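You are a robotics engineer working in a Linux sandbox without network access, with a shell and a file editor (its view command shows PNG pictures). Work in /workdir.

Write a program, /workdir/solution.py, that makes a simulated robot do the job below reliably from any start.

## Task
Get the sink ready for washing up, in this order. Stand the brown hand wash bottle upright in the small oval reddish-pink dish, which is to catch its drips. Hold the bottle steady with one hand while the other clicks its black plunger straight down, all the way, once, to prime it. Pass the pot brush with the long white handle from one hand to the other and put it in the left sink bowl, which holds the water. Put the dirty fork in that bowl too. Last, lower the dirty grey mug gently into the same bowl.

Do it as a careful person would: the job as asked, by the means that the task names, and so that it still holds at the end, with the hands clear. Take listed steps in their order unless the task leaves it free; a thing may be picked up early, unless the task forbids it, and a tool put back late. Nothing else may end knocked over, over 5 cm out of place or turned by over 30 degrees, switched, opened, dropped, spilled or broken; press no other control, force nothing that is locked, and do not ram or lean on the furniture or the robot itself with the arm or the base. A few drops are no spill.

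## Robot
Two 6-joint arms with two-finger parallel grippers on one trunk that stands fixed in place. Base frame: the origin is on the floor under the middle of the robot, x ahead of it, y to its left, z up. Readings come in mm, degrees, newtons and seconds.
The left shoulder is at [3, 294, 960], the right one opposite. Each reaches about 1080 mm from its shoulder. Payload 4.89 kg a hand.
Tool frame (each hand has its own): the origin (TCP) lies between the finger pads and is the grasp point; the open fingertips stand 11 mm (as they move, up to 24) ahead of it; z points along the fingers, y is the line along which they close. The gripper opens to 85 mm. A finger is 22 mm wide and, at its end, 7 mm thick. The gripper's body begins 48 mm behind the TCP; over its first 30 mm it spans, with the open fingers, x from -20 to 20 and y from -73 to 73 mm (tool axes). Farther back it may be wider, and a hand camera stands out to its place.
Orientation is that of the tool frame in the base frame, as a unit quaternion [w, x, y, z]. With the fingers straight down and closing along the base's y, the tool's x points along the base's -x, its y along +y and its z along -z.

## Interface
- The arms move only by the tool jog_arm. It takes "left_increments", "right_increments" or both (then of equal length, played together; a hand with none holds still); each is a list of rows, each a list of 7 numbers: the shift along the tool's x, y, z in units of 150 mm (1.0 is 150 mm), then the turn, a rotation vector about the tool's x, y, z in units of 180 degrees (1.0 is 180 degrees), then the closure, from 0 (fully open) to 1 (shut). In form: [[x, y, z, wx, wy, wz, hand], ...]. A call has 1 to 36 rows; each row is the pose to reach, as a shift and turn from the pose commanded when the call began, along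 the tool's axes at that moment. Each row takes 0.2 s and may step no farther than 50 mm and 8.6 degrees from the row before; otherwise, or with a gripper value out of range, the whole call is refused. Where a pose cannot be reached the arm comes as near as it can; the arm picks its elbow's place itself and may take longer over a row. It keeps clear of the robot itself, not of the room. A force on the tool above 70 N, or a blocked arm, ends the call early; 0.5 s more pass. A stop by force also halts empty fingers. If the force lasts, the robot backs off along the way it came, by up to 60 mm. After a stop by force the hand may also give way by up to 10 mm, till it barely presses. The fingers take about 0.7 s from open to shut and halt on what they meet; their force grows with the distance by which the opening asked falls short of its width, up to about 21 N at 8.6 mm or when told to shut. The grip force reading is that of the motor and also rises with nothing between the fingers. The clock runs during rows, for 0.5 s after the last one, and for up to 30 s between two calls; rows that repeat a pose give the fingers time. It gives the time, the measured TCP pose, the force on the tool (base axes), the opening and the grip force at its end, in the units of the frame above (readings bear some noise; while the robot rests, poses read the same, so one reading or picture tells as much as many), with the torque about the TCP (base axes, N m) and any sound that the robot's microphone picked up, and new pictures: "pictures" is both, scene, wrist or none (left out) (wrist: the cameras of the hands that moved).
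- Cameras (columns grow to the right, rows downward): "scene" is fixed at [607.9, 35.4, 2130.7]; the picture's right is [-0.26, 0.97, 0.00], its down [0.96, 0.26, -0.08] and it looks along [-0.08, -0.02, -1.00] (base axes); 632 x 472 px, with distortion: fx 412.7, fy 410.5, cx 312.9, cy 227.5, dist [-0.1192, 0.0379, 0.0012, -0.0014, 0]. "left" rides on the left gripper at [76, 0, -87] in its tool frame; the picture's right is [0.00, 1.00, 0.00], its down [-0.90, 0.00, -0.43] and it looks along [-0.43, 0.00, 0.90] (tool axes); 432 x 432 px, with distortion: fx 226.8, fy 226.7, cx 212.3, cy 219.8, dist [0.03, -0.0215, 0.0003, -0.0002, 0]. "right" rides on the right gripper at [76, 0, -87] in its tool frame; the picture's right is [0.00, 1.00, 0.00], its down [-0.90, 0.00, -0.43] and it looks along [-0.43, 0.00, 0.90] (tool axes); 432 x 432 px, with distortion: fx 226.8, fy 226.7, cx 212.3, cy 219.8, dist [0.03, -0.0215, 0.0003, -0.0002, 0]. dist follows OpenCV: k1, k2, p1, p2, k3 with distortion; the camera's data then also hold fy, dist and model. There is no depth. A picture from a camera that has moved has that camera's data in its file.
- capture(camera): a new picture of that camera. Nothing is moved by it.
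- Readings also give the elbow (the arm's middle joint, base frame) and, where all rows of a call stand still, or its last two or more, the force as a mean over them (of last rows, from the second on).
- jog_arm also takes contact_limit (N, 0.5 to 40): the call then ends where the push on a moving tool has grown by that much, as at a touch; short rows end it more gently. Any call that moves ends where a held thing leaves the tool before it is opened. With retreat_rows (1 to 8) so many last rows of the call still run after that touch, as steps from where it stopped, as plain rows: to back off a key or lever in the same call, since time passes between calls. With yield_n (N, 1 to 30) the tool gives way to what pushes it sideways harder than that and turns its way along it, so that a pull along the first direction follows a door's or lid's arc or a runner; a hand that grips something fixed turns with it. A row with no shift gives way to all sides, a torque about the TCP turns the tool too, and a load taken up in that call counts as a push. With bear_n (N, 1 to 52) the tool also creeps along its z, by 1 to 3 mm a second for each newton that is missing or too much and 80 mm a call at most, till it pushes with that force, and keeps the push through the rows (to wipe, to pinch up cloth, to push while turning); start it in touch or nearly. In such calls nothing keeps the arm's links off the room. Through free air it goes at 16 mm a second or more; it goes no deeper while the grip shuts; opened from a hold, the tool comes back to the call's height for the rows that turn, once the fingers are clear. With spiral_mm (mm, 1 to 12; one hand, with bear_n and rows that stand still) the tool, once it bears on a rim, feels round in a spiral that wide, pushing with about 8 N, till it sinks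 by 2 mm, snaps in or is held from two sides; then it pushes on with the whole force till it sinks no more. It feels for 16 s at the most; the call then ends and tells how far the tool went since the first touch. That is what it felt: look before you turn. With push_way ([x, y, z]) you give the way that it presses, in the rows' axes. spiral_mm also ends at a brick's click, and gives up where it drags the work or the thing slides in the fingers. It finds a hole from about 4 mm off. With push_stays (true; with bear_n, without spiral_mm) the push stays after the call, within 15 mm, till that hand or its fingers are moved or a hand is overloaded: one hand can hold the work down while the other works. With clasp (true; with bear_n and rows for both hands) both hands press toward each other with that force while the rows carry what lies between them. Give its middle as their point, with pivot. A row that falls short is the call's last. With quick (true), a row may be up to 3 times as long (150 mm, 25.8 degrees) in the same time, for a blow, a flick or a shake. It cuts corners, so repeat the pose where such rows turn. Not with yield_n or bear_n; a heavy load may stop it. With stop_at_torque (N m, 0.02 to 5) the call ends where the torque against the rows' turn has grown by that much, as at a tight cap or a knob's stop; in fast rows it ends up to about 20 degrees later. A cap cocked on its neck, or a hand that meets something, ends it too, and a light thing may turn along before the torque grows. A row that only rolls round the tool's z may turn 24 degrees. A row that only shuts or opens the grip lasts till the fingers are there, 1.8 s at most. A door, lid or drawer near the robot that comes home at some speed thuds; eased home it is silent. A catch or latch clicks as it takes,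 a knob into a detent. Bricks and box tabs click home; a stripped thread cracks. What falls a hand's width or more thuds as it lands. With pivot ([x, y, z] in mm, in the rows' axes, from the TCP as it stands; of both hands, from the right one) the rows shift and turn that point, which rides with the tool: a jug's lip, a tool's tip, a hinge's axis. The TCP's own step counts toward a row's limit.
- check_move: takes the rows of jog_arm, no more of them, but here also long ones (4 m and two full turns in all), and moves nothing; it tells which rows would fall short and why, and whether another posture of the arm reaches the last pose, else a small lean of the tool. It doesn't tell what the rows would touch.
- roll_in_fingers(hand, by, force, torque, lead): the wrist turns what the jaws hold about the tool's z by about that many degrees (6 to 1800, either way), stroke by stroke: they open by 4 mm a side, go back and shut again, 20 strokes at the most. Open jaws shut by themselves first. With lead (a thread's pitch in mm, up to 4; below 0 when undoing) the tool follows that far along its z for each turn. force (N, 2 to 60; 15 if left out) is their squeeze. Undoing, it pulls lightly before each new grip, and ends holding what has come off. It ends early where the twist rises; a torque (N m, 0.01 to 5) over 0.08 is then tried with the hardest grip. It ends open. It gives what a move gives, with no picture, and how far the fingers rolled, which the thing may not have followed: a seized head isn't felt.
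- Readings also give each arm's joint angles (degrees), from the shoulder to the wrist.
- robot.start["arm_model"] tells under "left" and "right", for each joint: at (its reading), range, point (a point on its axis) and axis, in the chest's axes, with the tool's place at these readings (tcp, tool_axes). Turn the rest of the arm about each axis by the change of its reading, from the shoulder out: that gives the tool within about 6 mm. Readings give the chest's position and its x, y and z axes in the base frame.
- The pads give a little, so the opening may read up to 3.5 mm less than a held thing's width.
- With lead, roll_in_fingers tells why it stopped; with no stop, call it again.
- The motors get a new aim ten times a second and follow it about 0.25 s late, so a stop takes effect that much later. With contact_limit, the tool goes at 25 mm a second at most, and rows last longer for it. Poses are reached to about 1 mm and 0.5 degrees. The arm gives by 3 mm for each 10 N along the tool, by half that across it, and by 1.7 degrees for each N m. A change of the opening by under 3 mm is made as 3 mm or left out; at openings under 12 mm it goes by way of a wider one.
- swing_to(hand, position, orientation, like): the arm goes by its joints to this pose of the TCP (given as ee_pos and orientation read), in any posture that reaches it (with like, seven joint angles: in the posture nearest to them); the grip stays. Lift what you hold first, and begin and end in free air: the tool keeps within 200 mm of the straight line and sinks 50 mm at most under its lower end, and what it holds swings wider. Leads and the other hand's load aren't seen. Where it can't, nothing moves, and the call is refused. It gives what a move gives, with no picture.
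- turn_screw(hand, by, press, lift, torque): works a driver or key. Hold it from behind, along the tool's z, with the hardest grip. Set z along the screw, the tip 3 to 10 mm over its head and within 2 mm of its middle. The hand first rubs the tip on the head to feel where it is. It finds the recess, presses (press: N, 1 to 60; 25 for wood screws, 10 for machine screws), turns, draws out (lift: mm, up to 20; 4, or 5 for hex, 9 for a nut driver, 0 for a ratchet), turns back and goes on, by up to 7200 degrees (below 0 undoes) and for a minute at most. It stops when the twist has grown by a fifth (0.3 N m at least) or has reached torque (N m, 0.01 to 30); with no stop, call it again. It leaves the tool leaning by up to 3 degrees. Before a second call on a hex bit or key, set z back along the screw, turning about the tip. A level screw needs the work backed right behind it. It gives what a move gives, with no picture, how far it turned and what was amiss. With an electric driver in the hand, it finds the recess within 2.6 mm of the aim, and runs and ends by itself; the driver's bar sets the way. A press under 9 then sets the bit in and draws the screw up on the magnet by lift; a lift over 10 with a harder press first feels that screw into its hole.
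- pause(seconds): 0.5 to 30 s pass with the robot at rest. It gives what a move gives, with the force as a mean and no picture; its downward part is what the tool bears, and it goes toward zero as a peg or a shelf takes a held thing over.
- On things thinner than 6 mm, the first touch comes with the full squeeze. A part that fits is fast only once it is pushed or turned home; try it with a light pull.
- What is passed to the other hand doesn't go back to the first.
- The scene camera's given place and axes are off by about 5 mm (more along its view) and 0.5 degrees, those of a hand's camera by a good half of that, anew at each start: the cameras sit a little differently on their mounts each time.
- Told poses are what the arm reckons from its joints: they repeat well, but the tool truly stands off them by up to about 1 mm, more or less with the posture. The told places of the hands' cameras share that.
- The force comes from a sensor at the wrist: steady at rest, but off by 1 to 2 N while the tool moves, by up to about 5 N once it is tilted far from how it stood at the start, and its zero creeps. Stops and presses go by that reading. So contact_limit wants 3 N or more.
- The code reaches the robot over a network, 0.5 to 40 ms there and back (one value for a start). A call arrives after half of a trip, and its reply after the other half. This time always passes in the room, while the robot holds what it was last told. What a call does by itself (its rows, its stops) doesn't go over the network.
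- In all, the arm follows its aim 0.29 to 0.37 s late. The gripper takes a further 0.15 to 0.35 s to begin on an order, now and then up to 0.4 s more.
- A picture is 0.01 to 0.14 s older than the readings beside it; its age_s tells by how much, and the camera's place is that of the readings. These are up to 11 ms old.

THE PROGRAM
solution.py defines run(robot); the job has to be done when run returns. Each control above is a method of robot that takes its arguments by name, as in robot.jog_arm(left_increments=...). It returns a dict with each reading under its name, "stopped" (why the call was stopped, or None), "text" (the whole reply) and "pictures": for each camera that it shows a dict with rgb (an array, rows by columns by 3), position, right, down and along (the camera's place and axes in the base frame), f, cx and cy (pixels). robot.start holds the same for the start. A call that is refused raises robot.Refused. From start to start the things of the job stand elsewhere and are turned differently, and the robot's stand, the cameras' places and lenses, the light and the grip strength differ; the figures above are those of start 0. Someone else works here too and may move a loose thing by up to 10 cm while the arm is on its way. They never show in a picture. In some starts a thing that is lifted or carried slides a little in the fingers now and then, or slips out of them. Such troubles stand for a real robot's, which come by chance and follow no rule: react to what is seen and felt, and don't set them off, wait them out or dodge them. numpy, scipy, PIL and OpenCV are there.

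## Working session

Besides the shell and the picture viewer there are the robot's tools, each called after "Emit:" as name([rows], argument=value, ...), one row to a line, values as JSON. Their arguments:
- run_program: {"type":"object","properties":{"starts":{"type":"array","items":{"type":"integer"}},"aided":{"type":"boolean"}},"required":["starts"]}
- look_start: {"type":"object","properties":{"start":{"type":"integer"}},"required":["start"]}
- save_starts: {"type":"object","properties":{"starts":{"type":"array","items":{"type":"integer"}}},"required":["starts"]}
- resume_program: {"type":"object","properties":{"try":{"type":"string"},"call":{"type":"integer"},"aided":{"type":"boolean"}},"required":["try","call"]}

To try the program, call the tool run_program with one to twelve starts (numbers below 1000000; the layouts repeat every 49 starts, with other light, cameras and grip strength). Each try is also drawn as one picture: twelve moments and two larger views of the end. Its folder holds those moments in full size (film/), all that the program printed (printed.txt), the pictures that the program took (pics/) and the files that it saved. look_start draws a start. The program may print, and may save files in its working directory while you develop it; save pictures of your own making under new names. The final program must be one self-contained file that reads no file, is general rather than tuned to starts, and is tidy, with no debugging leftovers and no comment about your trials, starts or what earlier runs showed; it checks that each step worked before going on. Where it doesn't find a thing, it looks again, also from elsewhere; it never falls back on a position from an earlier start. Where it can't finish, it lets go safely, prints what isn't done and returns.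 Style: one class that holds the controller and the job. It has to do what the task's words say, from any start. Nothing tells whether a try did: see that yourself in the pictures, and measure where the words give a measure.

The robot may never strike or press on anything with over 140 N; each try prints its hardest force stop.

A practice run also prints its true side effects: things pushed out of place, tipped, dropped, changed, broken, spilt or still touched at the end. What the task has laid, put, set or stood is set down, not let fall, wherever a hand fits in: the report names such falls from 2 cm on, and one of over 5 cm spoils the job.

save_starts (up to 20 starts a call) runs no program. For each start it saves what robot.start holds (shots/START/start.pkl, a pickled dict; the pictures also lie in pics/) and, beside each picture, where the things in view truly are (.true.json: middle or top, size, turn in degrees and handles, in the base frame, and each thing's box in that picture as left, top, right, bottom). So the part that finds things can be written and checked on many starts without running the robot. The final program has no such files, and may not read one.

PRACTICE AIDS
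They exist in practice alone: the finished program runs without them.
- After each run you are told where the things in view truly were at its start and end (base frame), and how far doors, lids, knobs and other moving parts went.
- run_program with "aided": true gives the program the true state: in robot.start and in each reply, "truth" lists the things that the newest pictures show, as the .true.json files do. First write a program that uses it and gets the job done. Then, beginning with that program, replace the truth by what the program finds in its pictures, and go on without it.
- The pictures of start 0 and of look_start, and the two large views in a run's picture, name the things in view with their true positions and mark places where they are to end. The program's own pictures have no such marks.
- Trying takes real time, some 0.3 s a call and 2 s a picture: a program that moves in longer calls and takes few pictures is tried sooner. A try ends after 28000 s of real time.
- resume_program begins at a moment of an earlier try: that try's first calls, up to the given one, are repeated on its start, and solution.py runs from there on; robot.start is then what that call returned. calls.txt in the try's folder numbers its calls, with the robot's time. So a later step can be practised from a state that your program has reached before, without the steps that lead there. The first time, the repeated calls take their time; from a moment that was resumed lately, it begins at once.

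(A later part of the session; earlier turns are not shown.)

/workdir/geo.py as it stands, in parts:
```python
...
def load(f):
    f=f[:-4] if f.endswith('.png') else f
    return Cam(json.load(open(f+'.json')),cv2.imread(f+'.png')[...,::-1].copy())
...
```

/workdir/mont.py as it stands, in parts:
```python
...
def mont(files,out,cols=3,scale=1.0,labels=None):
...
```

```bash
cd /workdir && sed -n 1,290p src/3_job.py
```

```text
# ------------------------------------------------------------------ the job

TRIES = 4
STANDOFF, HOVER = 85.0, 45.0
GRIP_OPENING = {"bottle": 44.0, "brush": 40.0, "fork": 36.0, "mug": 32.0}
HELD_WIDTH = {"bottle": (19.0, 30.0), "brush": (4.0, 24.0), "fork": (1.5, 16.0), "mug": (1.0, 9.0)}
MIDDLE = {"bottle": (0, 0, 130), "dish": (0, 0, 10), "brush": (0, 0, 0), "fork": (0, 0, 8), "mug": (0, 0, 60)}
TAIL, WAIST = -78.0, -4.0  # where the two hands hold the brush's handle


def grips(name):
    """Tool poses in the frame of a thing that take hold of it, and how awkward each is."""
    if name == "bottle":
        heading, dip, roll = grid(np.arange(0, 360, 7.5), (4, 12, 20), (0, 180))
        return shift(0, 0, COLLAR - 1) @ pointing(heading, dip, roll) @ shift(0, 0, -8), roll / 360
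    if name == "mug":
        round_rim, lean, side = grid(np.arange(60, 301, 15), (-20, 0, 20), (-90, 90))
        return (turn("z", round_rim) @ shift(MUG_WALL, 0, MUG_HEIGHT - 3) @ pointing(side, 90 + lean),
                np.abs(lean) / 15)
    if name == "fork":
        lean, side = grid((-24, -12, 0, 12, 24), (0, 180))
        return shift(-22, 0, 1.5) @ pointing(side, 90 + lean) @ shift(0, 0, -24.3), np.abs(lean) / 8
    return handle_grips(WAIST, 180, (-16, -8, 0, 8, 16), (-8, 0, 8, 16))


def handle_grips(along, side, rolls, leans):
    """Grips from above on the brush's handle, rolled round it and leaning along it."""
    roll, lean = grid(rolls, leans)
    poses = shift(along, 0, 0) @ turn("x", roll) @ turn("y", lean) @ pointing(side, 90) @ shift(0, 0, -12)
    return poses, np.abs(roll) / 30 + np.abs(lean) / 40


class SinkJob:
    """The controller of both arms and the steps of the job."""

    def __init__(self, robot):
        self.robot = robot
        self.reading = robot.start
        self.random = np.random.default_rng(0)
        self.opening = dict.fromkeys(HANDS, OPEN)  # as last asked for
        self.load = dict.fromkeys(HANDS)           # name of the held thing and its pose in the tool frame
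        self.things = {}                           # poses of the things that lie or stand somewhere
        self.sink = np.eye(4)
        self.rest = {}

    # ---- readings

    def pose(self, hand):
        pose = shift(*self.reading[hand + "_ee_pos"])
        pose[:3, :3] = Rotation.from_quat(np.roll(self.reading[hand + "_orientation"], -1)).as_matrix()
        return pose

    def joints(self, hand):
        return np.delete(self.reading[hand + "_joint angles"], 2)

    def width(self, hand):
        return self.reading[hand + "_width"]

    def force(self, hand):
        return np.array(self.reading[hand + "_contact_force"], float)

    def in_sink_frame(self, points):
        return apply(np.linalg.inv(self.sink), points)

    # ---- clearance and the choice of poses

    def riders(self, opening, load):
        """Spheres round a gripper and what it holds, in the tool frame."""
        spheres = gripper_spheres(opening)
        return np.vstack([spheres, carried(load[1], BULK[load[0]])]) if load else spheres

    def bulk(self, hand, tool=None, opening=None):
        """Spheres round an arm, where it stands or with the tool at the given pose."""
        tool, links = arm_frames(hand, self.joints(hand) if tool is None else arm_joints(hand, tool))
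        riders = self.riders(self.width(hand), self.load[hand]) if opening is None else gripper_spheres(opening)
        return np.concatenate([links, carried(tool, riders)], -2)

    def gaps(self, hand, joints, opening, load=None, spare=(), partner=None):
        """Room round each sphere of an arm, its gripper and its load; things named in `spare` do not count."""
        tool, links = arm_frames(hand, joints)
        body = np.concatenate([links[..., 3:, :], carried(tool, self.riders(opening, load))], -2)
        points = body[..., :3]
        others = [carried(pose, BULK[name]) for name, pose in self.things.items() if name not in spare]
        room = np.minimum(kitchen_distance(self.in_sink_frame(points)), box_distance(points, STAND))
        room = np.minimum(room, sphere_distance(points, self.bulk(OTHER[hand]) if partner is None else partner))
        if others:
            room = np.minimum(room, sphere_distance(points, np.vstack(others)))
        room[..., 18:] = np.minimum(room[..., 18:], sphere_distance(points[..., 18:, :], links[..., :15, :]) + 10)
        return room - body[..., 3]

    def strain(self, hand, tools, opening, load=None, spare=(), partner=None, resting=False):
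        """A cost for tool poses that grows near obstacles and joint limits; infinite where they cannot be taken."""
        joints = arm_joints(hand, tools)
        slack = posture_slack(joints)
        cost = np.full(slack.shape, np.inf)
        able = slack > 1
        if able.any():
            gaps = self.gaps(hand, joints[able], opening, load, spare, partner)
            if resting:
                gaps[:, -len(BULK[load[0]]):] += 12
            crowding = np.exp(-np.maximum(gaps, -20) / 12)
            total = 8 * crowding[:, :21].max(1) + 3 * np.sqrt(np.sum(crowding[:, 21:] ** 2, 1))
            cost[able] = np.where(gaps.min(1) > -2.5, total + 4 * np.exp(-slack[able] / 8), np.inf)
        return cost

    def rest_bulk(self, hand):
        return self.bulk(hand, self.rest[hand], OPEN)

    def effort(self, hand, tools):
        """A small cost for the way to these poses."""
        return np.nan_to_num(length((arm_joints(hand, tools) - self.joints(hand)) * JOINT_LEVER)) / 1500

    # ---- motion

    def play(self, hand, poses, **options):
        """Run the tool through the poses, one a row. Tells whether nothing stopped it."""
        base = self.pose(hand)
        for part in np.array_split(poses, (len(poses) + 35) // 36):
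            steps = np.linalg.inv(base) @ part
            rows = np.c_[place_of(steps) / 150, Rotation.from_matrix(steps[:, :3, :3]).as_rotvec() / np.pi,
                         np.full(len(part), 1 - self.opening[hand] / OPEN)]
            self.reading = self.robot.jog_arm(**{hand + "_increments": rows.tolist()}, **options)
            if self.reading["stopped"] or apart(self.pose(hand), part[-1])[0] > 25:
                return False
            base = part[-1]
        return True

    def line(self, hand, goal, pace=20.0, **options):
        """Go straight to a pose."""
        return self.play(hand, paced(blend(self.pose(hand), goal, [0, 1]), pace), **options)

    def feel(self, hand, goal, limit=4.0, pace=4.0):
        """Go slowly toward a pose and stop at a touch. Tells whether it got there untouched."""
        return self.line(hand, goal, pace, contact_limit=limit)

    def set_fingers(self, hand, opening):
        if opening != self.opening[hand]:
            self.opening[hand] = opening
            self.play(hand, self.pose(hand)[None].repeat(2, 0))

    def route(self, hand, goal, margin):
        """A fine chain of tool poses on a clear way to the goal, or None.

        An empty hand is led by its joints. A loaded one is led through space, so that it turns about the
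        vertical and its load stays over the counter.
        """
        start, load = self.pose(hand), self.load[hand]
        if load:
            change = goal[:3, :3] @ start[:3, :3].T
            twist = np.degrees(np.arctan2(change[1, 0] - change[0, 1], change[0, 0] + change[1, 1]))
            tilted = turn("z", -twist) @ goal
            wound = (arm_joints(hand, goal) - self.joints(hand)) @ [-1, 0, 0, 0, 0, 1] * SIDE[hand]
            twist += 360 * np.round((wound - twist) / 360) * (abs(start[2, 2]) > 0.8)
            scale = np.array([1, 1, 1, 3.5, 3.5 * apart(start, tilted)[1] + 1])
            ends = np.array([np.r_[place_of(start), 0, 0], np.r_[place_of(goal), twist, 1]]) * scale
            spread = np.array([110, 110, 110, 130, 0])

            def posture(states):
                x, y, z, yaw, share = (states / scale).T
                tools = turn("z", yaw) @ blend(start, tilted, share)
                tools[:, :3, 3] = np.c_[x, y, z]
                return arm_joints(hand, tools)
        else:
            ends = np.array([arm_joints(hand, start), arm_joints(hand, goal)]) * JOINT_LEVER
            spread = np.array([170, 170, 170, 120, 90, 40])

            def posture(states):
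                return states / JOINT_LEVER

        def room(joints):
            gaps = self.gaps(hand, np.nan_to_num(joints), self.width(hand), load)
            inland = np.full(len(joints), 999.0)
            if load:
                middle = apply(arm_frames(hand, np.nan_to_num(joints))[0] @ load[1], np.array([MIDDLE[load[0]]]))
                inland = self.in_sink_frame(middle)[:, 0, 0] - COUNTER_EDGE - 30
            return np.c_[gaps, inland, 5 * posture_slack(joints)]

        at_ends = room(posture(ends)) - 1

        def clear(states):
            near_ends = at_ends + 0.15 * np.maximum(length(states[:, None] - ends) - 10, 0)[..., None]
            return np.all(room(posture(states)) >= np.minimum(margin, near_ends.min(1)), 1)

        def draw(count):
            between = ends[0] + self.random.uniform(-0.1, 1.1) * (ends[1] - ends[0])
            return between + self.random.normal(0, spread) * min(0.6 + count / 60, 2.5)

        way = connect(ends[0], ends[1], clear, draw)
        if way is None:
            return None
        states = np.vstack([np.linspace(a, b, int(length(b - a) / 6) + 2)[1:] for a, b in zip(way, way[1:])])
        return np.concatenate([[start], arm_frames(hand, posture(states))[0]])

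    def travel(self, hand, goal):
        """Go to a pose round all obstacles. Tells whether it got there, with its load if it has one."""
        for margin in (30, 20, 12):
            distance, angle = apart(self.pose(hand), goal)
            if distance < 12 and angle < 3:
                return True
            way = self.route(hand, goal, margin)
            if way is not None:
                self.play(hand, np.concatenate([paced(way, 28 if self.load[hand] else 44), [goal]]))
            if self.load[hand] and not self.holds(hand):
                return False
        distance, angle = apart(self.pose(hand), goal)
        return distance < 12 and angle < 3

    def carry(self, hand, goal):
        """Take the load to a pose. Tells whether it is still in the hand."""
        if not self.travel(hand, goal) and self.load[hand]:
            raise RuntimeError(f"there is no clear way for the {self.load[hand][0]}")
        return self.load[hand] is not None

    def park(self, hand):
        if not self.travel(hand, self.rest[hand]):
            raise RuntimeError(f"the {hand} arm found no way back to its side")

    def back_off(self, hand, distance=STANDOFF):
        """Draw the hand back along its fingers."""
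        self.line(hand, self.pose(hand) @ shift(0, 0, -distance), 12)

    def holds(self, hand):
        """Whether the fingers are still shut on their load; if not, the load is struck off."""
        name, in_tool = self.load[hand]
        low, high = HELD_WIDTH[name]
        if not low <= self.width(hand) <= high:
            self.things[name], self.load[hand] = self.pose(hand) @ in_tool, None
        return self.load[hand] is not None

    # ---- looking

    def survey(self):
        raise NotImplementedError

    def spot(self, name, camera):
        raise NotImplementedError

    def inspect(self, hand, cameras):
        raise NotImplementedError

    def look_at(self, hand, point, distance, dips=(90, 75, 60)):
        """Bring a hand's camera to face a point with nothing in between. Tells whether that could be done."""
        heading, dip, roll, scale = grid(np.arange(0, 360, 20), dips, (0, 180), (1.0, 1.25))
        camera = shift(*point) @ pointing(heading, dip, roll) @ shift(0, 0, -distance * scale) @ turn("z", 90)
        tools = camera @ turn("x", -12) @ np.linalg.inv(CAMERA_MOUNT)
        sight = np.linspace(point, place_of(camera), 9, axis=1)[:, 2:]
        free = np.minimum(kitchen_distance(self.in_sink_frame(sight)),
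                          sphere_distance(sight, self.bulk(OTHER[hand], opening=self.width(OTHER[hand]))))
        cost = self.strain(hand, tools, self.width(hand)) + self.effort(hand, tools) + 2 * scale
        cost += np.abs(dip - dips[0]) / 30 + 4 * np.exp(-np.maximum(free.min(1), -20) / 20)
        return any(self.travel(hand, tools[i]) for i in np.argsort(cost)[:3] if np.isfinite(cost[i]))

    def find(self, name):
        raise NotImplementedError

    # ---- taking hold and setting down

    def berths(self, name):
        """Poses in which a thing may be set down, and how poor each is."""
        if name == "bottle":
            twist = np.arange(0, 360, 7.5)
            return (self.things["dish"] @ shift(0, 0, DISH_FLOOR) @ turn("z", twist),
                    (np.abs(wrap(twist, 180)) / 25) ** 1.5)
        steps = np.arange(-110, 111, 22)
        x, y, yaw, slant = grid(steps, steps, np.arange(0, 360, 20), (0, 12, 24, 36) if name == "brush" else 0)
        height = np.maximum(WATER - 4, BOWL_FLOOR + 22 + 90 * np.sin(np.radians(slant))) if name == "brush" else BOWL_FLOOR
        poses = shift(x, y, height) @ turn("z", yaw) @ turn("y", slant)
        body = carried(poses, BULK[name])
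        inside = np.min(np.minimum(130 - np.abs(body[..., 0]), 145 - np.abs(body[..., 1])) - body[..., 3], 1)
        off_drain = np.min(length(body[..., :3] - DRAIN) - body[..., 3], 1) - 52
        cost = 2 * np.exp(-inside / 14) + 2 * np.exp(-off_drain / 14) + slant / 5
        return self.sink @ poses[cost < 18], cost[cost < 18]

    def best_berth(self, hand, load, shunned=()):
        """The tool pose that best sets a load down, unlike the shunned ones, and its cost."""
        name, in_tool = load
        poses, cost = self.berths(name)
        tools = poses @ np.linalg.inv(in_tool)
        opening, spare, partner = GRIP_OPENING[name], (name, "dish"), self.rest_bulk(OTHER[hand])
        for tool in shunned:
            cost = np.where(apart(tools, tool)[1] < 25, np.inf, cost)

        def strain(part):
            total = self.strain(hand, tools[part], opening, load, spare, partner, resting=True)
            able = np.isfinite(total)
            for clear in (shift(0, 0, HOVER) @ tools[part][able], tools[part][able] @ shift(0, 0, -STANDOFF)):
                total[able] += self.strain(hand, clear, opening, None, spare, partner) / 2
            return total
```

```bash
cd /workdir && sed -n 290,560p src/3_job.py
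```

```text
            return total

        best, total = cheapest(cost + self.effort(hand, tools), strain, 150)
        return (None, total) if best is None else (tools[best], total)

    def best_grip(self, name, hands, onward):
        """The hand and the grip that suit both the thing's place and the `onward` cost of what follows."""
        holds, awkward = grips(name)
        tools, spare = self.things[name] @ holds, (name, "dish" if name == "bottle" else name)
        cost = np.concatenate([awkward + self.effort(hand, tools) + sum(
            weight * self.strain(hand, tools @ shift(0, 0, -back), GRIP_OPENING[name], None, spare,
                                 self.rest_bulk(OTHER[hand]))
            for back, weight in ((0, 1.0), (STANDOFF / 2, 0.5), (STANDOFF, 0.5))) for hand in hands])
        choices = [(hand, hold) for hand in hands for hold in holds]
        cost[np.argsort(cost)[40:]] = np.inf
        best, _ = cheapest(cost, lambda part: onward(*choices[part[0]]))
        return (None, None) if best is None else choices[best]

    def grasp(self, name, hands, onward):
        """Shut a hand on a thing. Gives that hand, or None if it did not work."""
        hand = hold = None
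        for _ in range(2 * TRIES):
            planned = self.things[name]
            if hand is None:
                hand, hold = self.best_grip(name, hands, onward)
                if hand is None:
                    raise RuntimeError(f"no hand can get at the {name}")
            self.park(OTHER[hand])
            self.set_fingers(hand, GRIP_OPENING[name])
            if not self.travel(hand, planned @ hold @ shift(0, 0, -STANDOFF)):
                return None
            for back, ahead in ((STANDOFF, STANDOFF * 0.45), (STANDOFF * 0.45, 0.0), (0.0, None)):
                seen = self.spot(name, hand)
                distance, angle = apart(planned, self.things[name])
                if not seen or distance > 12 or angle > 12:
                    break
                if ahead is None:
                    return hand if self.shut_on(hand, name, hold, arrived) else None
                arrived = self.feel(hand, self.things[name] @ hold @ shift(0, 0, -ahead), limit=6)
            if back < STANDOFF:
                self.back_off(hand, STANDOFF - back)
            if not self.spot(name, hand):
                return None
            hand = None
        return None

    def shut_on(self, hand, name, hold, arrived):
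        """Shut the fingers at the end of an approach, or draw back if the thing is not between them."""
        if apart(self.pose(hand), self.things[name] @ hold)[0] < 7:
            if not arrived:
                self.back_off(hand, 1.5)
            self.set_fingers(hand, 0.0)
            self.load[hand] = name, np.linalg.inv(self.pose(hand)) @ self.things.pop(name)
            if self.holds(hand):
                return True
            self.set_fingers(hand, GRIP_OPENING[name])
        self.back_off(hand)
        return False

    def fetch(self, name, onward=None, hands=HANDS):
        """Find a thing and lift it. Gives the hand that has it, or None."""
        def to_berth(hand, hold):
            return self.best_berth(hand, (name, np.linalg.inv(hold)))[1]

        self.find(name)
        hand = self.grasp(name, hands, onward or to_berth)
        if hand:
            self.line(hand, shift(0, 0, 14) @ self.pose(hand), 5)
            if self.holds(hand):
                self.back_off(hand, 50)
            if self.load[hand] and self.holds(hand):
                return hand
        return None

    def hover(self, hand):
        """Carry the load to just above a berth. Gives the tool's pose at that berth, or None if the load is lost."""
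        name, shunned = self.load[hand][0], []
        while self.load[hand]:
            self.inspect(hand, [hand])
            goal, _ = self.best_berth(hand, self.load[hand], shunned)
            if goal is None or len(shunned) > TRIES:
                raise RuntimeError(f"there is no place within reach for the {name}")
            if self.travel(hand, shift(0, 0, HOVER) @ goal):
                return goal
            shunned.append(goal)
        return None

    def set_down(self, hand, goal):
        """Lower the load till it rests, and let go. Tells whether it did."""
        self.inspect(hand, [hand])
        self.line(hand, shift(0, 0, HOVER - 10) @ goal, 5)
        for _ in range(3):
            self.feel(hand, shift(0, 0, 0 if self.load[hand][0] == "brush" else -12) @ goal, pace=3)
            if not self.holds(hand):
                return False
            if place_of(self.pose(hand))[2] < place_of(goal)[2] + 6:
                break
        self.release(hand)
        return True

    def release(self, hand):
        name, in_tool = self.load[hand]
        self.things[name], self.load[hand] = self.pose(hand) @ in_tool, None
        self.set_fingers(hand, GRIP_OPENING[name])
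        self.back_off(hand)

    # ---- the steps

    def stand_bottle(self):
        self.find("dish")
        hand = self.fetch("bottle")
        goal = self.hover(hand) if hand else None
        if goal is None:
            return False
        watcher = OTHER[hand]
        if self.look_at(watcher, place_of(self.things["dish"]) + [0, 0, 70], 300, (35, 50, 20)):
            self.inspect(hand, [hand, watcher])
            self.spot("dish", watcher)
        if not self.set_down(hand, goal) or not self.spot("bottle", hand):
            return False
        self.spot("bottle", watcher)
        self.spot("dish", watcher)
        return length(place_of(self.things["bottle"] - self.things["dish"])[:2]) < 15

    def presses(self, holder, hold):
        """Tool poses of the other hand with its shut fingertips on the plunger, and their cost."""
        bottle = self.things["bottle"]
        heading, dip = grid(np.arange(0, 360, 15), (90, 80, 70))
        tools = shift(*place_of(bottle @ shift(0, 0, PUMP_TOP))) @ pointing(heading, dip) @ shift(0, 0, -fingertip(0))
        partner = self.bulk(holder, bottle @ hold, 26.0)
        cost = (90 - dip) / 5 + sum(self.strain(OTHER[holder], shift(0, 0, rise) @ tools, 0.0, None, ("bottle",), partner)
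                                    for rise in (-PUMP_STROKE, 50))
        return tools, cost

    def prime_pump(self):
        holder = self.grasp("bottle", HANDS, lambda hand, hold: self.presses(hand, hold)[1].min())
        if not holder:
            self.find("bottle")
            return False
        presser, hold = OTHER[holder], np.linalg.inv(self.load[holder][1])
        self.things["bottle"] = self.pose(holder) @ self.load[holder][1]
        tools, cost = self.presses(holder, hold)
        del self.things["bottle"]
        touch = tools[np.argmin(cost + self.effort(presser, tools))]
        self.set_fingers(presser, 0.0)
        pressed = False
        if self.travel(presser, shift(0, 0, 50) @ touch):
            self.inspect(holder, [holder, presser])
            self.line(presser, shift(0, 0, 3) @ touch, 6)
            idle = self.force(presser)
            self.play(presser, self.pose(presser)[None].repeat(15, 0), bear_n=26,
                      push_way=(-self.pose(presser)[2, :3]).tolist())
            depth = place_of(touch - self.pose(presser))[2]
            pressed = abs(depth - PUMP_STROKE) < 5 and (self.force(presser) - idle)[2] > 18
            self.line(presser, shift(0, 0, 50) @ touch, 8)
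        self.park(presser)
        self.release(holder)
        return pressed

    def tail_grips(self, taker):
        """The grips with which a hand may take the brush over, and their cost up to its berth."""
        holds, awkward = handle_grips(TAIL, 0, (-15, 0, 15), (-10, -22, -34, -46, -58))
        return holds, awkward + [self.best_berth(taker, ("brush", np.linalg.inv(hold)))[1] for hold in holds]

    def best_meeting(self, giver, in_tool, holds, onward):
        """The cost of the best way to pass the brush on, the brush's pose for it and the taker's grip."""
        taker = OTHER[giver]
        middle = np.clip(self.in_sink_frame(np.zeros((1, 3)))[0, 1], -60, 400)
        x, y, z, yaw = grid((-190, -110), middle + np.array([-90, 0, 90]), (1000, 1110), np.arange(0, 360, 20))
        brushes = self.sink @ shift(x, y, z) @ turn("z", yaw)
        tools = brushes @ np.linalg.inv(in_tool)
        cost = self.strain(giver, tools, 15.0, ("brush", in_tool), ("brush",), self.rest_bulk(taker)) + z / 100 - 10

        def taking(i):
            partner = np.vstack([self.bulk(giver, tools[i], 15.0), carried(brushes[i], BULK["brush"][-2:])])
            return onward + sum(self.strain(taker, brushes[i] @ holds @ shift(0, 0, -back), GRIP_OPENING["brush"],
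                                            None, ("brush",), partner) for back in (0, STANDOFF))

        best, total = cheapest(cost + onward.min(), lambda part: taking(part[0]).min() - onward.min())
        return (total, None, None) if best is None else (total, brushes[best], holds[np.argmin(taking(best))])

    def pass_brush(self, giver):
        """Hand the brush over in the air. Tells whether the other hand has it."""
        taker, in_tool = OTHER[giver], self.load[giver][1]
        cost, brush, hold = self.best_meeting(giver, in_tool, *self.tail_grips(taker))
        if not np.isfinite(cost):
            raise RuntimeError("the hands cannot meet to pass the brush")
        self.set_fingers(taker, GRIP_OPENING["brush"])
        if not self.carry(giver, brush @ np.linalg.inv(in_tool)):
            return False
        for _ in range(TRIES):
            brush = self.pose(giver) @ self.load[giver][1]
            if not self.travel(taker, brush @ hold @ shift(0, 0, -STANDOFF)) or not self.holds(giver):
                return False
            self.inspect(giver, HANDS)
            self.feel(taker, brush @ hold, limit=6)
            self.set_fingers(taker, 0.0)
            self.load[taker] = "brush", np.linalg.inv(self.pose(taker)) @ brush
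            if self.holds(taker):
                self.load[giver] = None
                self.set_fingers(giver, GRIP_OPENING["brush"])
                self.back_off(giver)
                self.park(giver)
                return self.holds(taker)
            del self.things["brush"]
            self.set_fingers(taker, GRIP_OPENING["brush"])
            self.back_off(taker)
        raise RuntimeError("the other hand got no hold on the brush")

    def move_brush(self):
        takes = {hand: self.tail_grips(OTHER[hand]) for hand in HANDS}
        giver = self.fetch("brush", lambda hand, hold: self.best_meeting(hand, np.linalg.inv(hold), *takes[hand])[0])
        return bool(giver) and self.pass_brush(giver) and self.lower_into_bowl(OTHER[giver])

    def lower_into_bowl(self, hand):
        name, goal = self.load[hand][0], self.hover(hand)
        if goal is None or not self.set_down(hand, goal):
            return False
        self.look_at(hand, place_of(self.sink) + [0, 0, WATER], 300)
        for other in ("brush", "fork", "mug"):
            if other in self.things and bowl_inset(self.in_sink_frame(place_of(self.things[other])[None]), "left") > 0:
                self.spot(other, hand)
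        return True

    def put_in_bowl(self, name):
        hand = self.fetch(name)
        return bool(hand) and self.lower_into_bowl(hand)

    def choose_rests(self):
        """A pose for each arm at its own side, out of the other's way."""
        for hand in HANDS:
            x, y, z = grid((250, 330), (480, 560, 640), (1280, 1380))
            tools = shift(x, SIDE[hand] * y, z) @ pointing(0, 90)
            self.rest[hand] = tools[np.argmin(self.strain(hand, tools, OPEN) + (640 - y) / 400 + z / 1000)]

    def let_go(self):
        """Lower whatever is still held onto what lies below it, open the fingers and draw back."""
        for hand in HANDS:
            if self.load[hand]:
                self.feel(hand, shift(0, 0, BOWL_FLOOR - place_of(self.pose(hand))[2]) @ self.pose(hand))
                self.release(hand)

    def run(self):
        steps = [("stand the bottle in the dish", self.stand_bottle),
                 ("prime the pump", self.prime_pump),
                 ("pass the brush into the left bowl", self.move_brush),
                 ("put the fork into the left bowl", lambda: self.put_in_bowl("fork")),
                 ("lower the mug into the left bowl", lambda: self.put_in_bowl("mug"))]
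        try:
            self.survey()
            while steps:
                if not any(steps[0][1]() for _ in range(TRIES)):
                    raise RuntimeError(f"it did not work in {TRIES} tries")
                print("Done:", steps.pop(0)[0])
            for hand in HANDS:
                self.park(hand)
        except (RuntimeError, self.robot.Refused) as trouble:
            print(f"Stopped: {trouble}.")
            print("Not done:", "; ".join(words for words, _ in steps) or "clearing the hands away")
            self.let_go()


def run(robot):
    SinkJob(robot).run()
```

```bash
cd /workdir && cat dev.py mock.py vt.py ve.py build.sh
```

```text
# ======================= DEV OVERLAY =======================
import pickle as _pk, time as _tm, json as _js, sys as _sys
np.set_printoptions(precision=1, suppress=True, linewidth=200)
_LOG=[]; _print=print
def print(*a,**k):
    t=' '.join(str(x) for x in a); _LOG.append(t)
    if MOCK: _print(t)
    else:
        open('log.txt','a').write(t+'\n')
        if t.startswith(('Stopped','Not done','calls','SUM')): _print(t[:260])
_NAMES={'bottle':'hand wash bottle','dish':'trinket dish','brush':'pot brush','fork':'dirty fork','mug':'dirty mug'}
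def _things(rep):
    t=rep.get('truth')
    if t is None: return {}
    return {x['name']:x for x in (t['things'] if isinstance(t,dict) else t)}
def true_pose(name,t):
    P=shift(t['centre'][0],t['centre'][1],t['foot_top_z'][0])@turn('z',t['yaw'])
    if name=='mug': P=P@shift(-19,0,0)
    if name=='brush': P=P@shift(0,-6,0); P[2,3]=t['centre'][2]-6
    return P
def _p(P): return f"{place_of(P)} yaw {heading_of(P):.0f} tilt {tilt_of(P):.0f}"
class Spy:
    def __init__(s,r): s.r=r; s.start=r.start; s.Refused=r.Refused; s.n=0; s.truth=_things(r.start); s.job=None; s.t0=_tm.time()
    def __getattr__(s,k):
        f=getattr(s.r,k)
        def g(**kw):
            rep=f(**kw); s.n+=1
            s.fresh=_things(rep); s.truth.update(s.fresh)
            if k=='jog_arm':
                for h in HANDS:
                    if h+'_increments' in kw:
                        rows=kw[h+'_increments']; o={a:b for a,b in kw.items() if 'incr' not in a}
                        fr=_sys._getframe(1); st=[]
                        while fr and len(st)<5 and fr.f_code.co_name!='run': st.append(fr.f_code.co_name); fr=fr.f_back
                        snd=[x for x in rep['text'].split('\n') if 'sound' in x.lower() or 'heard' in x.lower()]
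                        print(f"#{s.n} t{rep['t']:.1f} {h[0].upper()} {'<'.join(st[1:])} n{len(rows)} {o or ''} p{np.array(rep[h+'_ee_pos'])} F{np.array(rep[h+'_contact_force'])} M{np.round(rep[h+'_moment'],2).tolist()} w{rep[h+'_width']} g{rep[h+'_grip_force']} {rep['stopped'] or ''} {snd or ''}")
            return rep
        return g
class DevJob(SinkJob):
    def play(self,hand,poses,**o):
        ok=super().play(hand,poses,**o)
        d,a=apart(self.pose(hand),poses[-1])
        if ok and (d>3 or a>1.5): print(f'   off by {d:.1f} mm {a:.1f} deg q',self.joints(hand),'want',arm_joints(hand,poses[-1]))
        if not ok and 'contact_limit' not in o: print('   !!! NOT OK',d,a,self.reading['text'][:300].replace('\n',' | '))
        return ok
    def route(self,hand,goal,margin):
        t=_tm.process_time(); w=super().route(hand,goal,margin); t=_tm.process_time()-t
        if w is None or t>4: print(f'   route {hand} margin {margin} {"FAILED" if w is None else "ok"} {t:.1f}s')
        return w
    def best_grip(self,name,hands,onward):
        t=_tm.process_time(); h,hold=super().best_grip(name,hands,onward)
        if h:
            T=self.things[name]@hold; g=self.gaps(h,arm_joints(h,T),GRIP_OPENING[name],None,(name,'dish'),self.rest_bulk(OTHER[h])); print(f'   grip {name} {h} gaps {g[:21].min():.0f} {g[21:29].min():.0f} {g[29:].min():.0f} z{T[:3,2]*100} x{T[:3,0]*100} q{arm_joints(h,T)} onward {onward(h,hold):.1f} {_tm.process_time()-t:.1f}s')
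        return h,hold
    def best_berth(self,hand,load,shunned=()):
        T,c=super().best_berth(hand,load,shunned)
        if _sys._getframe(1).f_code.co_name=='hover' and np.isfinite(c):
            B=np.linalg.inv(self.sink)@T@load[1]; q=arm_joints(hand,T); g=self.gaps(hand,q,GRIP_OPENING[load[0]],None,('dish',))
            rel=wrap(heading_of(T@load[1])-heading_of(self.things['dish']),180) if load[0]=='bottle' else heading_of(B)
            print(f'   berth {load[0]} {hand} K{place_of(B).round()} yaw {rel:.0f} tilt {tilt_of(B):.0f} cost {c:.1f} armgap {g[:21].min():.0f} q{q.round()}')
        return T,c
    def label(self,tag,name,cam,pic,extra=None):
        if MOCK: return
        _pk.dump(dict(pic=pic,truth=self.robot.fresh,all=dict(self.robot.truth),sink=self.sink,cam=cam,name=name,things=dict(self.things),load=dict(self.load),
                      tools={h:self.pose(h) for h in HANDS},width={h:self.width(h) for h in HANDS},extra=extra),open(f'lab_{self.robot.n:03d}_{tag}_{name}_{cam}.pkl','wb'))
class AidedJob(DevJob):
    def survey(self):
        b=self.robot.truth['left sink bowl']['top']; self.sink=shift(b[0],b[1],0.)
        for n,k in _NAMES.items():
            if k in self.robot.truth: self.things[n]=true_pose(n,self.robot.truth[k])
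        self.choose_rests()
        for h in HANDS: self.park(h)
        self.label('survey','all','scene',self.robot.capture(camera='scene')['pictures']['scene'])
    def spot(self,name,hand,tag='spot'):
        pic=self.robot.capture(camera=hand)['pictures'][hand]
        self.label(tag,name,hand,pic)
        t=self.robot.fresh.get(_NAMES[name])
        if t is None: print('   not in view',name); return False
        P=true_pose(name,t)
        if name in self.things:
            d,a=apart(P,self.things[name])
            if d>3 or a>3: print(('SUM' if d>15 and name!='brush' else '')+f'   *** {name} differs by {d:.1f} mm {a:.1f} deg: {_p(self.things[name])} -> {_p(P)} tilt {t["tilt"]}')
        self.things[name]=P
        return True
    def find(self,name):
        if name not in self.things: self.robot.capture(camera='scene'); self.things[name]=true_pose(name,self.robot.truth[_NAMES[name]])
        p=apply(self.things[name],np.array([MIDDLE[name]]))[0]
        for hand in sorted(HANDS,key=lambda h:-SIDE[h]*(p[1]-(150 if name=='bottle' else 0))):
            self.park(OTHER[hand])
            if self.look_at(hand,p,300,**(dict(dips=(35,50,20)) if name=='bottle' else {})) and self.spot(name,hand,'find'): return
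        raise RuntimeError('cannot see '+name)
    def inspect(self,hand,cameras,tag='held'):
        if not self.load[hand]: return
        name,inn=self.load[hand]
        for cam in cameras:
            pic=self.robot.capture(camera=cam)['pictures'][cam]; self.label(tag,name,cam,pic,hand)
            t=self.robot.fresh.get(_NAMES[name])
            if t and not MOCK: print('   held',tag,name,'expected',_p(self.pose(hand)@inn),'true',_p(true_pose(name,t)),'tilt',t['tilt'],t['foot_top_z'])
    def holds(self,hand):
        name=self.load[hand][0]; r=super().holds(hand)
        if not r:
            print('SUM lost',name,'call',self.robot.n,'at',_p(self.things[name]))
            for cam in (hand,'scene'):
                pic=self.robot.capture(camera=cam)['pictures'][cam]; self.label('lost',name,cam,pic,hand)
                t=self.robot.fresh.get(_NAMES[name])
                if t: print('SUM now',t['centre'],t['tilt'],t['foot_top_z']); break
        return r
    def release(self,hand):
        self.inspect(hand,[hand],'release'); super().release(hand)
    def play(self,hand,poses,**o):
        r=super().play(hand,poses,**o)
        if 'bear_n' in o:
            print(self.reading['text']); self.robot.capture(camera=OTHER[hand]); print(self.robot.fresh.get('black hand wash pump'))
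        return r
MOCK=False
def run(robot):
    job=(AidedJob if robot.start.get('truth') is not None else DevJob)(Spy(robot)); job.run()
    print('calls',job.robot.n,'real',round(_tm.time()-job.robot.t0),'cpu',round(_tm.process_time()))
import os; os.environ['OMP_NUM_THREADS']=os.environ['OPENBLAS_NUM_THREADS']='1'
import sys,pickle,time,io,contextlib,copy
exec(open('src/1_head.py').read()+open('src/2_vision.py').read()+open('src/3_job.py').read()+open('dev.py').read())
from tab import things
MOCK=True
class Refused(Exception): pass
class Mock:
    Refused=Refused
    def __init__(s,n):
        s.start=pickle.load(open(f'shots/{n}/start.pkl','rb')); s.tr=copy.deepcopy(things(n)); s.start['truth']=list(s.tr.values()); s.rep=dict(s.start); s.t=0
        s.T={h:SinkJob.pose(type('x',(),{'reading':s.start}),h) for h in HANDS}; s.mingap=(99,None)
    def capture(s,camera):
        j=s.job
        for n,P in j.things.items():
            t=s.tr.get(_NAMES[n])
            if t is None: continue
            Q=P@(shift(19,0,0) if n=='mug' else shift(0,6,6) if n=='brush' else np.eye(4))
            t['centre']=list(Q[:3,3]); t['foot_top_z']=[P[2,3],0]; t['yaw']=heading_of(P)
        return dict(pictures={camera:None},truth=list(s.tr.values()),text='',stopped=None)
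    def jog_arm(s,**kw):
        rep=dict(s.rep); rep['stopped']=None; rep['text']=''; rep['truth']=None
        fr=sys._getframe(1); st=[]
        while fr: st.append(fr.f_code.co_name); fr=fr.f_back
        for h in HANDS:
            rows=kw.get(h+'_increments')
            if rows is None: continue
            rows=np.array(rows); assert 1<=len(rows)<=36 and np.isfinite(rows).all()
            P=shift(*(rows[:,:3]*150).T); P[:,:3,:3]=Rotation.from_rotvec(rows[:,3:6]*np.pi).as_matrix(); P=s.T[h]@P
            A=np.concatenate([[s.T[h]],P]); d,a=apart(A[:-1],A[1:])
            if d.max()>50 or a.max()>8.6: raise Refused(f'step {d.max()} {a.max()} {st}')
            q=arm_joints(h,A); 
            if not np.isfinite(q).all() or np.abs(np.diff(q,axis=0)).max()>30: print('!!! JUMP',np.abs(np.diff(q,axis=0)).max(0),st[:7])
            T=P[-1]
            if 'contact_limit' in kw and 'set_down' in st:
                nm,inn=s.job.load[h]; z={'bottle':914,'brush':700}.get(nm,750); dz=z-(T@inn)[2,3]
                if dz>0: T=shift(0,0,dz)@T; rep['stopped']='touch'
            if 'bear_n' in kw: T=shift(0,0,-15)@T
            rep[h+'_contact_force']=[0,0,26*('bear_n' in kw)]
            s.T[h]=T; s.t+=0.5+(0.2*len(rows) if 'contact_limit' not in kw else max(0.2*len(rows),d.sum()/25))
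            rep[h+'_ee_pos']=list(T[:3,3]); rep[h+'_orientation']=list(np.roll(Rotation.from_matrix(T[:3,:3]).as_quat(),1))
            rep[h+'_joint angles']=list(np.insert(arm_joints(h,T),2,0))
            w=85*(1-rows[-1,6])
            if w<1:
                w=rep[h+'_width'] if rep[h+'_width']<27 else 0
                if 'shut_on' in st or 'pass_brush' in st and 'set_fingers' in st:
                    f=sys._getframe(1)
                    while 'name' not in f.f_locals and f.f_code.co_name!='pass_brush': f=f.f_back
                    w={'bottle':25,'brush':14,'fork':7,'mug':3}[f.f_locals.get('name','brush')]
            rep[h+'_width']=w
        rep['t']=s.t; s.rep=rep; return rep
def one(n,verbose=False):
    m=Mock(n); j=AidedJob(Spy(m)); m.job=j; t=time.process_time()
    if verbose: j.run(); return
    buf=io.StringIO()
    with contextlib.redirect_stdout(buf):
        try: j.run()
        except Exception as e:
            import traceback; print('Stopped: EXC',traceback.format_exc()[-600:])
    L=buf.getvalue().split('\n')
    print(n,f'sim {m.t:.0f}s calls {j.robot.n} cpu {time.process_time()-t:.0f}',' '.join(l.split()[1][0]+l.split()[2][0].upper() for l in L if l.startswith('   grip')),[l.strip() for l in L if 'Stopped' in l or 'Not done' in l or 'FAILED' in l or '!!!' in l],flush=True)
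    open(f'v/mock{n}.txt','w').write(buf.getvalue())
if __name__=='__main__':
    if len(sys.argv)==2: one(int(sys.argv[1]),True)
    else:
        import multiprocessing as mp
        with mp.Pool(2) as p: list(p.imap_unordered(one,range(int(sys.argv[1]),int(sys.argv[2])) if sys.argv[1]!='l' else map(int,sys.argv[2:])))
import os; os.environ['OMP_NUM_THREADS']=os.environ['OPENBLAS_NUM_THREADS']='1'
import sys,glob,pickle,time
exec(open('src/1_head.py').read()+open('src/2_vision.py').read()+open('src/3_job.py').read()+open('dev.py').read())
print=_print; cv2.setNumThreads(1)
from mont import mont
if not OUTLINES: exec(open('shapes.py').read())
CAL=pickle.load(open('v/cal.pkl','rb'))
def L(f):
    d=pickle.load(open(f,'rb')); s=int(f.split('start')[1].split('/')[0])
    if d['cam'] in HANDS:
        e=d['mount'][d['cam']] if 'mount' in d else CAL[s,d['cam']][0]
        d['pic']=dict(d['pic'],position=np.array(d['pic']['position'])+d['tools'][d['cam']][:3,:3]@e)
    return d
def screens(d,but=None):
    S=[]
    for h in HANDS:
        T=d['tools'][h]; S+=[arm_frames(h,arm_joints(h,T))[1],carried(T,gripper_spheres(d['width'][h]))]
    if but=='dish':
        if 'bottle' in d['things']: S.append(carried(d['things']['bottle'],BULK['bottle']))
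        for h in HANDS:
            if d['load'][h]: S.append(carried(d['tools'][h]@d['load'][h][1],BULK[d['load'][h][0]]))
    S=np.vstack(S); return S[np.isfinite(S).all(1)]
def truth(d,name=None):
    name=name or d['name']; t=d['truth'].get(_NAMES[name]) if d['truth'] else None
    return None if t is None else true_pose(name,t)
def und(pic):
    K=np.array([[pic["f"], 0, pic["cx"]], [0, pic.get("fy", pic["f"]), pic["cy"]], [0, 0, 1]])
    return cv2.undistort(np.ascontiguousarray(pic['rgb']),K,np.array(pic['dist']))[...,::-1].copy()
def draw(pic,view,name,pose,size=300,crop=True,mask=False,gain=True):
    im=und(pic); O=max(OUTLINES[name],key=lambda o:agreement([o],pose[None],[view],.8)[0]); px,dp,n,sh=trace(O,pose[None],view); c=cues_at(O,pose[None],view,0.8); w=-c[...,4]; v=(c*O['cues'])[...,:4].sum(-1)/np.maximum(np.abs(O['cues'][:,:4]).sum(1),1e-6)
    px=px[:,0].T; n=n[:,0].T; ok=w[0]>0
    if mask: im[np.isfinite(view['hidden'])]//=2; im[np.isfinite(view['hidden']),0]+=60
    if crop and ok.any(): lo,hi=px[ok].min(0),px[ok].max(0); c=(lo+hi)/2; r=max((hi-lo).max()*0.6,30)
    else: c=np.array(im.shape[1::-1])/2; r=max(im.shape)/2
    s=size/(2*r); M=np.array([[s,0,size/2-s*c[0]],[0,s,size/2-s*c[1]]]); im=cv2.warpAffine(im,M,(size,size),flags=cv2.INTER_CUBIC)
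    if gain: im=np.clip(im*min(2.5,230/max(np.percentile(im,97),1)),0,255).astype(np.uint8)
    for p,nn,vv in zip(px[ok],n[ok],v[0][ok]):
        q=(p-c)*s+size/2; t=np.array([-nn[1],nn[0]])*2.5
        cv2.line(im,tuple(((q-t)*16).astype(int).tolist()),tuple(((q+t)*16).astype(int).tolist()),(0,255,0) if vv>0.4 else (0,255,255) if vv>0 else (0,0,255),1,cv2.LINE_AA,4)
    return im
def tag(f): return f.split('start')[1][:-4].replace('lab_','')
if __name__=='__main__':
    fs=[f for p in sys.argv[3:] for f in sorted(glob.glob(p))]; ims=[];T=[]
    for f in fs:
        d=L(f); P=truth(d)
        if P is None: continue
        v=prepare(d['pic'],screens(d,d['name'])); ims.append(draw(d['pic'],v,d['name'],P,int(sys.argv[2]))); T.append(tag(f)+' %.2f'%agreement(OUTLINES[d['name']],P[None],[v],0.8)[0])
    mont(ims,'v/a.png',int(sys.argv[1]),1,T)
# evaluate locate on labelled pictures: python3 ve.py name tags [reach] [maxn]
exec(open('vt.py').read().split("if __name__")[0])
import multiprocessing as mp, re
def kind(d,P):
    K=np.linalg.inv(d['sink'])@P; T=d['tools'].get(d['cam'])
    if d['name'] in ('brush','fork','mug') and bowl_inset(place_of(K),'left')>0: return 'bowl'
    if T is None: return 'scene'
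    dist=length(np.array(d['pic']['position'])-apply(P,np.array([MIDDLE[d['name']]]))[0])
    pre='dish-' if d['name']=='bottle' and K[0,3]<0 or d['name']=='dish' and 'bottle' in d['things'] and d['things']['bottle'][0,3]<d['sink'][0,3] else ''
    return pre+('far' if dist>250 else 'mid' if dist>(150 if d['name']!='bottle' else 135) else 'near')
def one(f):
    d=L(f); name=d['name']; P=truth(d)
    if P is None or d['truth'][_NAMES[name]]['tilt']>20: return None
    t=time.process_time(); v=prepare(d['pic'],screens(d,name)); K=np.linalg.inv(d['sink'])@P; R=np.random.default_rng(0)
    dish=place_of(np.linalg.inv(d['sink'])@d['things']['dish']) if 'dish' in d['things'] else None
    Q,s=locate(name,[v],d['sink'],place_of(K)[:2]+R.uniform(-3,3,2),REACH,R,None,dish)
    if Q is None: return None
    t=time.process_time()-t
    # best false: hide the true thing
    ag=agreement
    def ag2(o,poses,views,blur): return ag(o,poses,views,blur)-99*(length(place_of(poses-P)[:,:2])<(110 if name in('fork','brush') else 60))
    globals()['agreement']=ag2
    try: F,sf=locate(name,[v],d['sink'],place_of(K)[:2],REACH+40,R,None,dish) if FALSE else (P,0)
    finally: globals()['agreement']=ag
    E=np.linalg.inv(P)@Q
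    return dict(f=f,kind=kind(d,P),e=place_of(E),yaw=wrap(heading_of(E),180 if name in('dish','bottle') else 360),s=s,sf=sf,t=t,Q=Q,F=F,st=ag(OUTLINES[name],P[None],[v],1.2)[0])
if __name__=='__main__':
    name=sys.argv[1]; REACH=int(sys.argv[2]); N=int(sys.argv[3]); FALSE=len(sys.argv)>4
    fs=sorted(f for tg in ('find','spot') for f in glob.glob(f'runs/0*/lab_*_{tg}_{name}_*'))
    if len(fs)>N: fs=[fs[i] for i in sorted(np.random.default_rng(1).choice(len(fs),N,replace=False))]
    with mp.Pool(2) as p: res=[r for r in p.map(one,fs) if r]
    pickle.dump(res,open(f'v/res_{name}.pkl','wb'))
    bad=[]
    for k in sorted({r['kind'] for r in res}):
        R=[r for r in res if r['kind']==k]; ok=[r for r in R if length(r['e'][:2])<12 and (abs(r['yaw'])<15 or name in('bottle','mug','dish'))]; bad+=[r for r in R if not any(r is o for o in ok)]
        if not ok: print(k,len(R),'none ok'); continue
        e=np.array([r['e'] for r in ok]); s=np.array([r['s'] for r in ok]); sf=np.array([r['sf'] for r in R]); y=np.array([r['yaw'] for r in ok])
        print(f"{name} {k:10s} ok {len(ok)}/{len(R)} mean {e.mean(0)[:2]} sd {e.std(0)[:2]} max {np.abs(e).max(0)[:2]} yaw med {np.median(np.abs(y)):.1f} >20:{np.sum(np.abs(y)>20)} score min {s.min():.1f} med {np.median(s):.1f} | false med {np.median(sf):.1f} max {sf.max():.1f} t {np.mean([r['t'] for r in R]):.1f}")
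    for r in bad[:5]: print('  bad',tag(r['f']),r['kind'],r['e'],round(r['yaw']),round(r['s'],2),'true',round(r['st'],2))
    ims=[];T=[]
    for r in (bad+sorted(res,key=lambda r:r['s']-r['sf']))[:12]:
        d=L(r['f']); v=prepare(d['pic'],screens(d,name)); ims.append(draw(d['pic'],v,name,r['Q'],260)); T.append(tag(r['f'])+' %.2f'%r['s'])
    mont(ims,f'v/e_{name}.png',6,1,T)
#!/bin/sh
cd /workdir
cat src/1_head.py src/2_vision.py src/3_job.py > solution.py
[ "$1" = dev ] && cat dev.py >> solution.py
python3 -c "import ast;ast.parse(open('solution.py').read())" && wc -l solution.py
```

```bash
cd /workdir && cat mont.py tab.py | head -60; ls shots/0 shots/0/pics 2>/dev/null; python3 - <<'E'
import pickle,cv2,numpy as np
from mont import mont
ims=[];T=[]
for s in (0,1,10):
    st=pickle.load(open(f'shots/{s}/start.pkl','rb'))
    for c in ('scene','left','right'):
        im=st['pictures'][c]['rgb'][...,::-1]
        im=cv2.resize(im,None,fx=432/im.shape[0],fy=432/im.shape[0]); 
        pad=np.zeros((432,580,3),np.uint8); pad[:,:im.shape[1]]=im[:,:580]; ims.append(pad);T.append(f'{s} {c}')
mont(ims,'v/a.png',3,1,T)
E
```

```text
import sys,cv2,numpy as np
def mont(files,out,cols=3,scale=1.0,labels=None):
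    ims=[cv2.imread(f) if isinstance(f,str) else f for f in files]
    ims=[cv2.resize(i,None,fx=scale,fy=scale,interpolation=cv2.INTER_AREA if scale<1 else cv2.INTER_CUBIC) for i in ims]
    h=max(i.shape[0] for i in ims); w=max(i.shape[1] for i in ims)
    rows=(len(ims)+cols-1)//cols
    M=np.zeros((rows*h,cols*w,3),np.uint8)
    for k,i in enumerate(ims):
        y,x=k//cols*h,k%cols*w
        M[y:y+i.shape[0],x:x+i.shape[1]]=i
        l=labels[k] if labels else (files[k][-28:] if isinstance(files[k],str) else str(k))
        cv2.putText(M,str(l),(x+4,y+14),0,0.45,(0,255,255),1)
    cv2.imwrite(out,M)
if __name__=='__main__':
    mont(sys.argv[4:],sys.argv[1],int(sys.argv[2]),float(sys.argv[3]))
import json,glob,pickle,sys,numpy as np
def things(s):
    d={}
    for c in ('scene','left','right'):
        for t in json.load(open(f'shots/{s}/pics/000_{c}.true.json'))['things']: d[t['name']]=t
    return d
if __name__=='__main__':
  for n in ['hand wash bottle','black hand wash pump','trinket dish','pot brush','left sink bowl','dirty fork','dirty mug']:
    print(n)
    for s in range(40):
        t=things(s).get(n)
        print(s,{k:v for k,v in t.items() if k not in('name','box','moves','axis')} if t else None)
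shots/0:
pics
start.pkl

shots/0/pics:
000_left.json
000_left.png
000_left.true.json
000_right.json
000_right.png
000_right.true.json
000_scene.json
000_scene.png
000_scene.true.json
```

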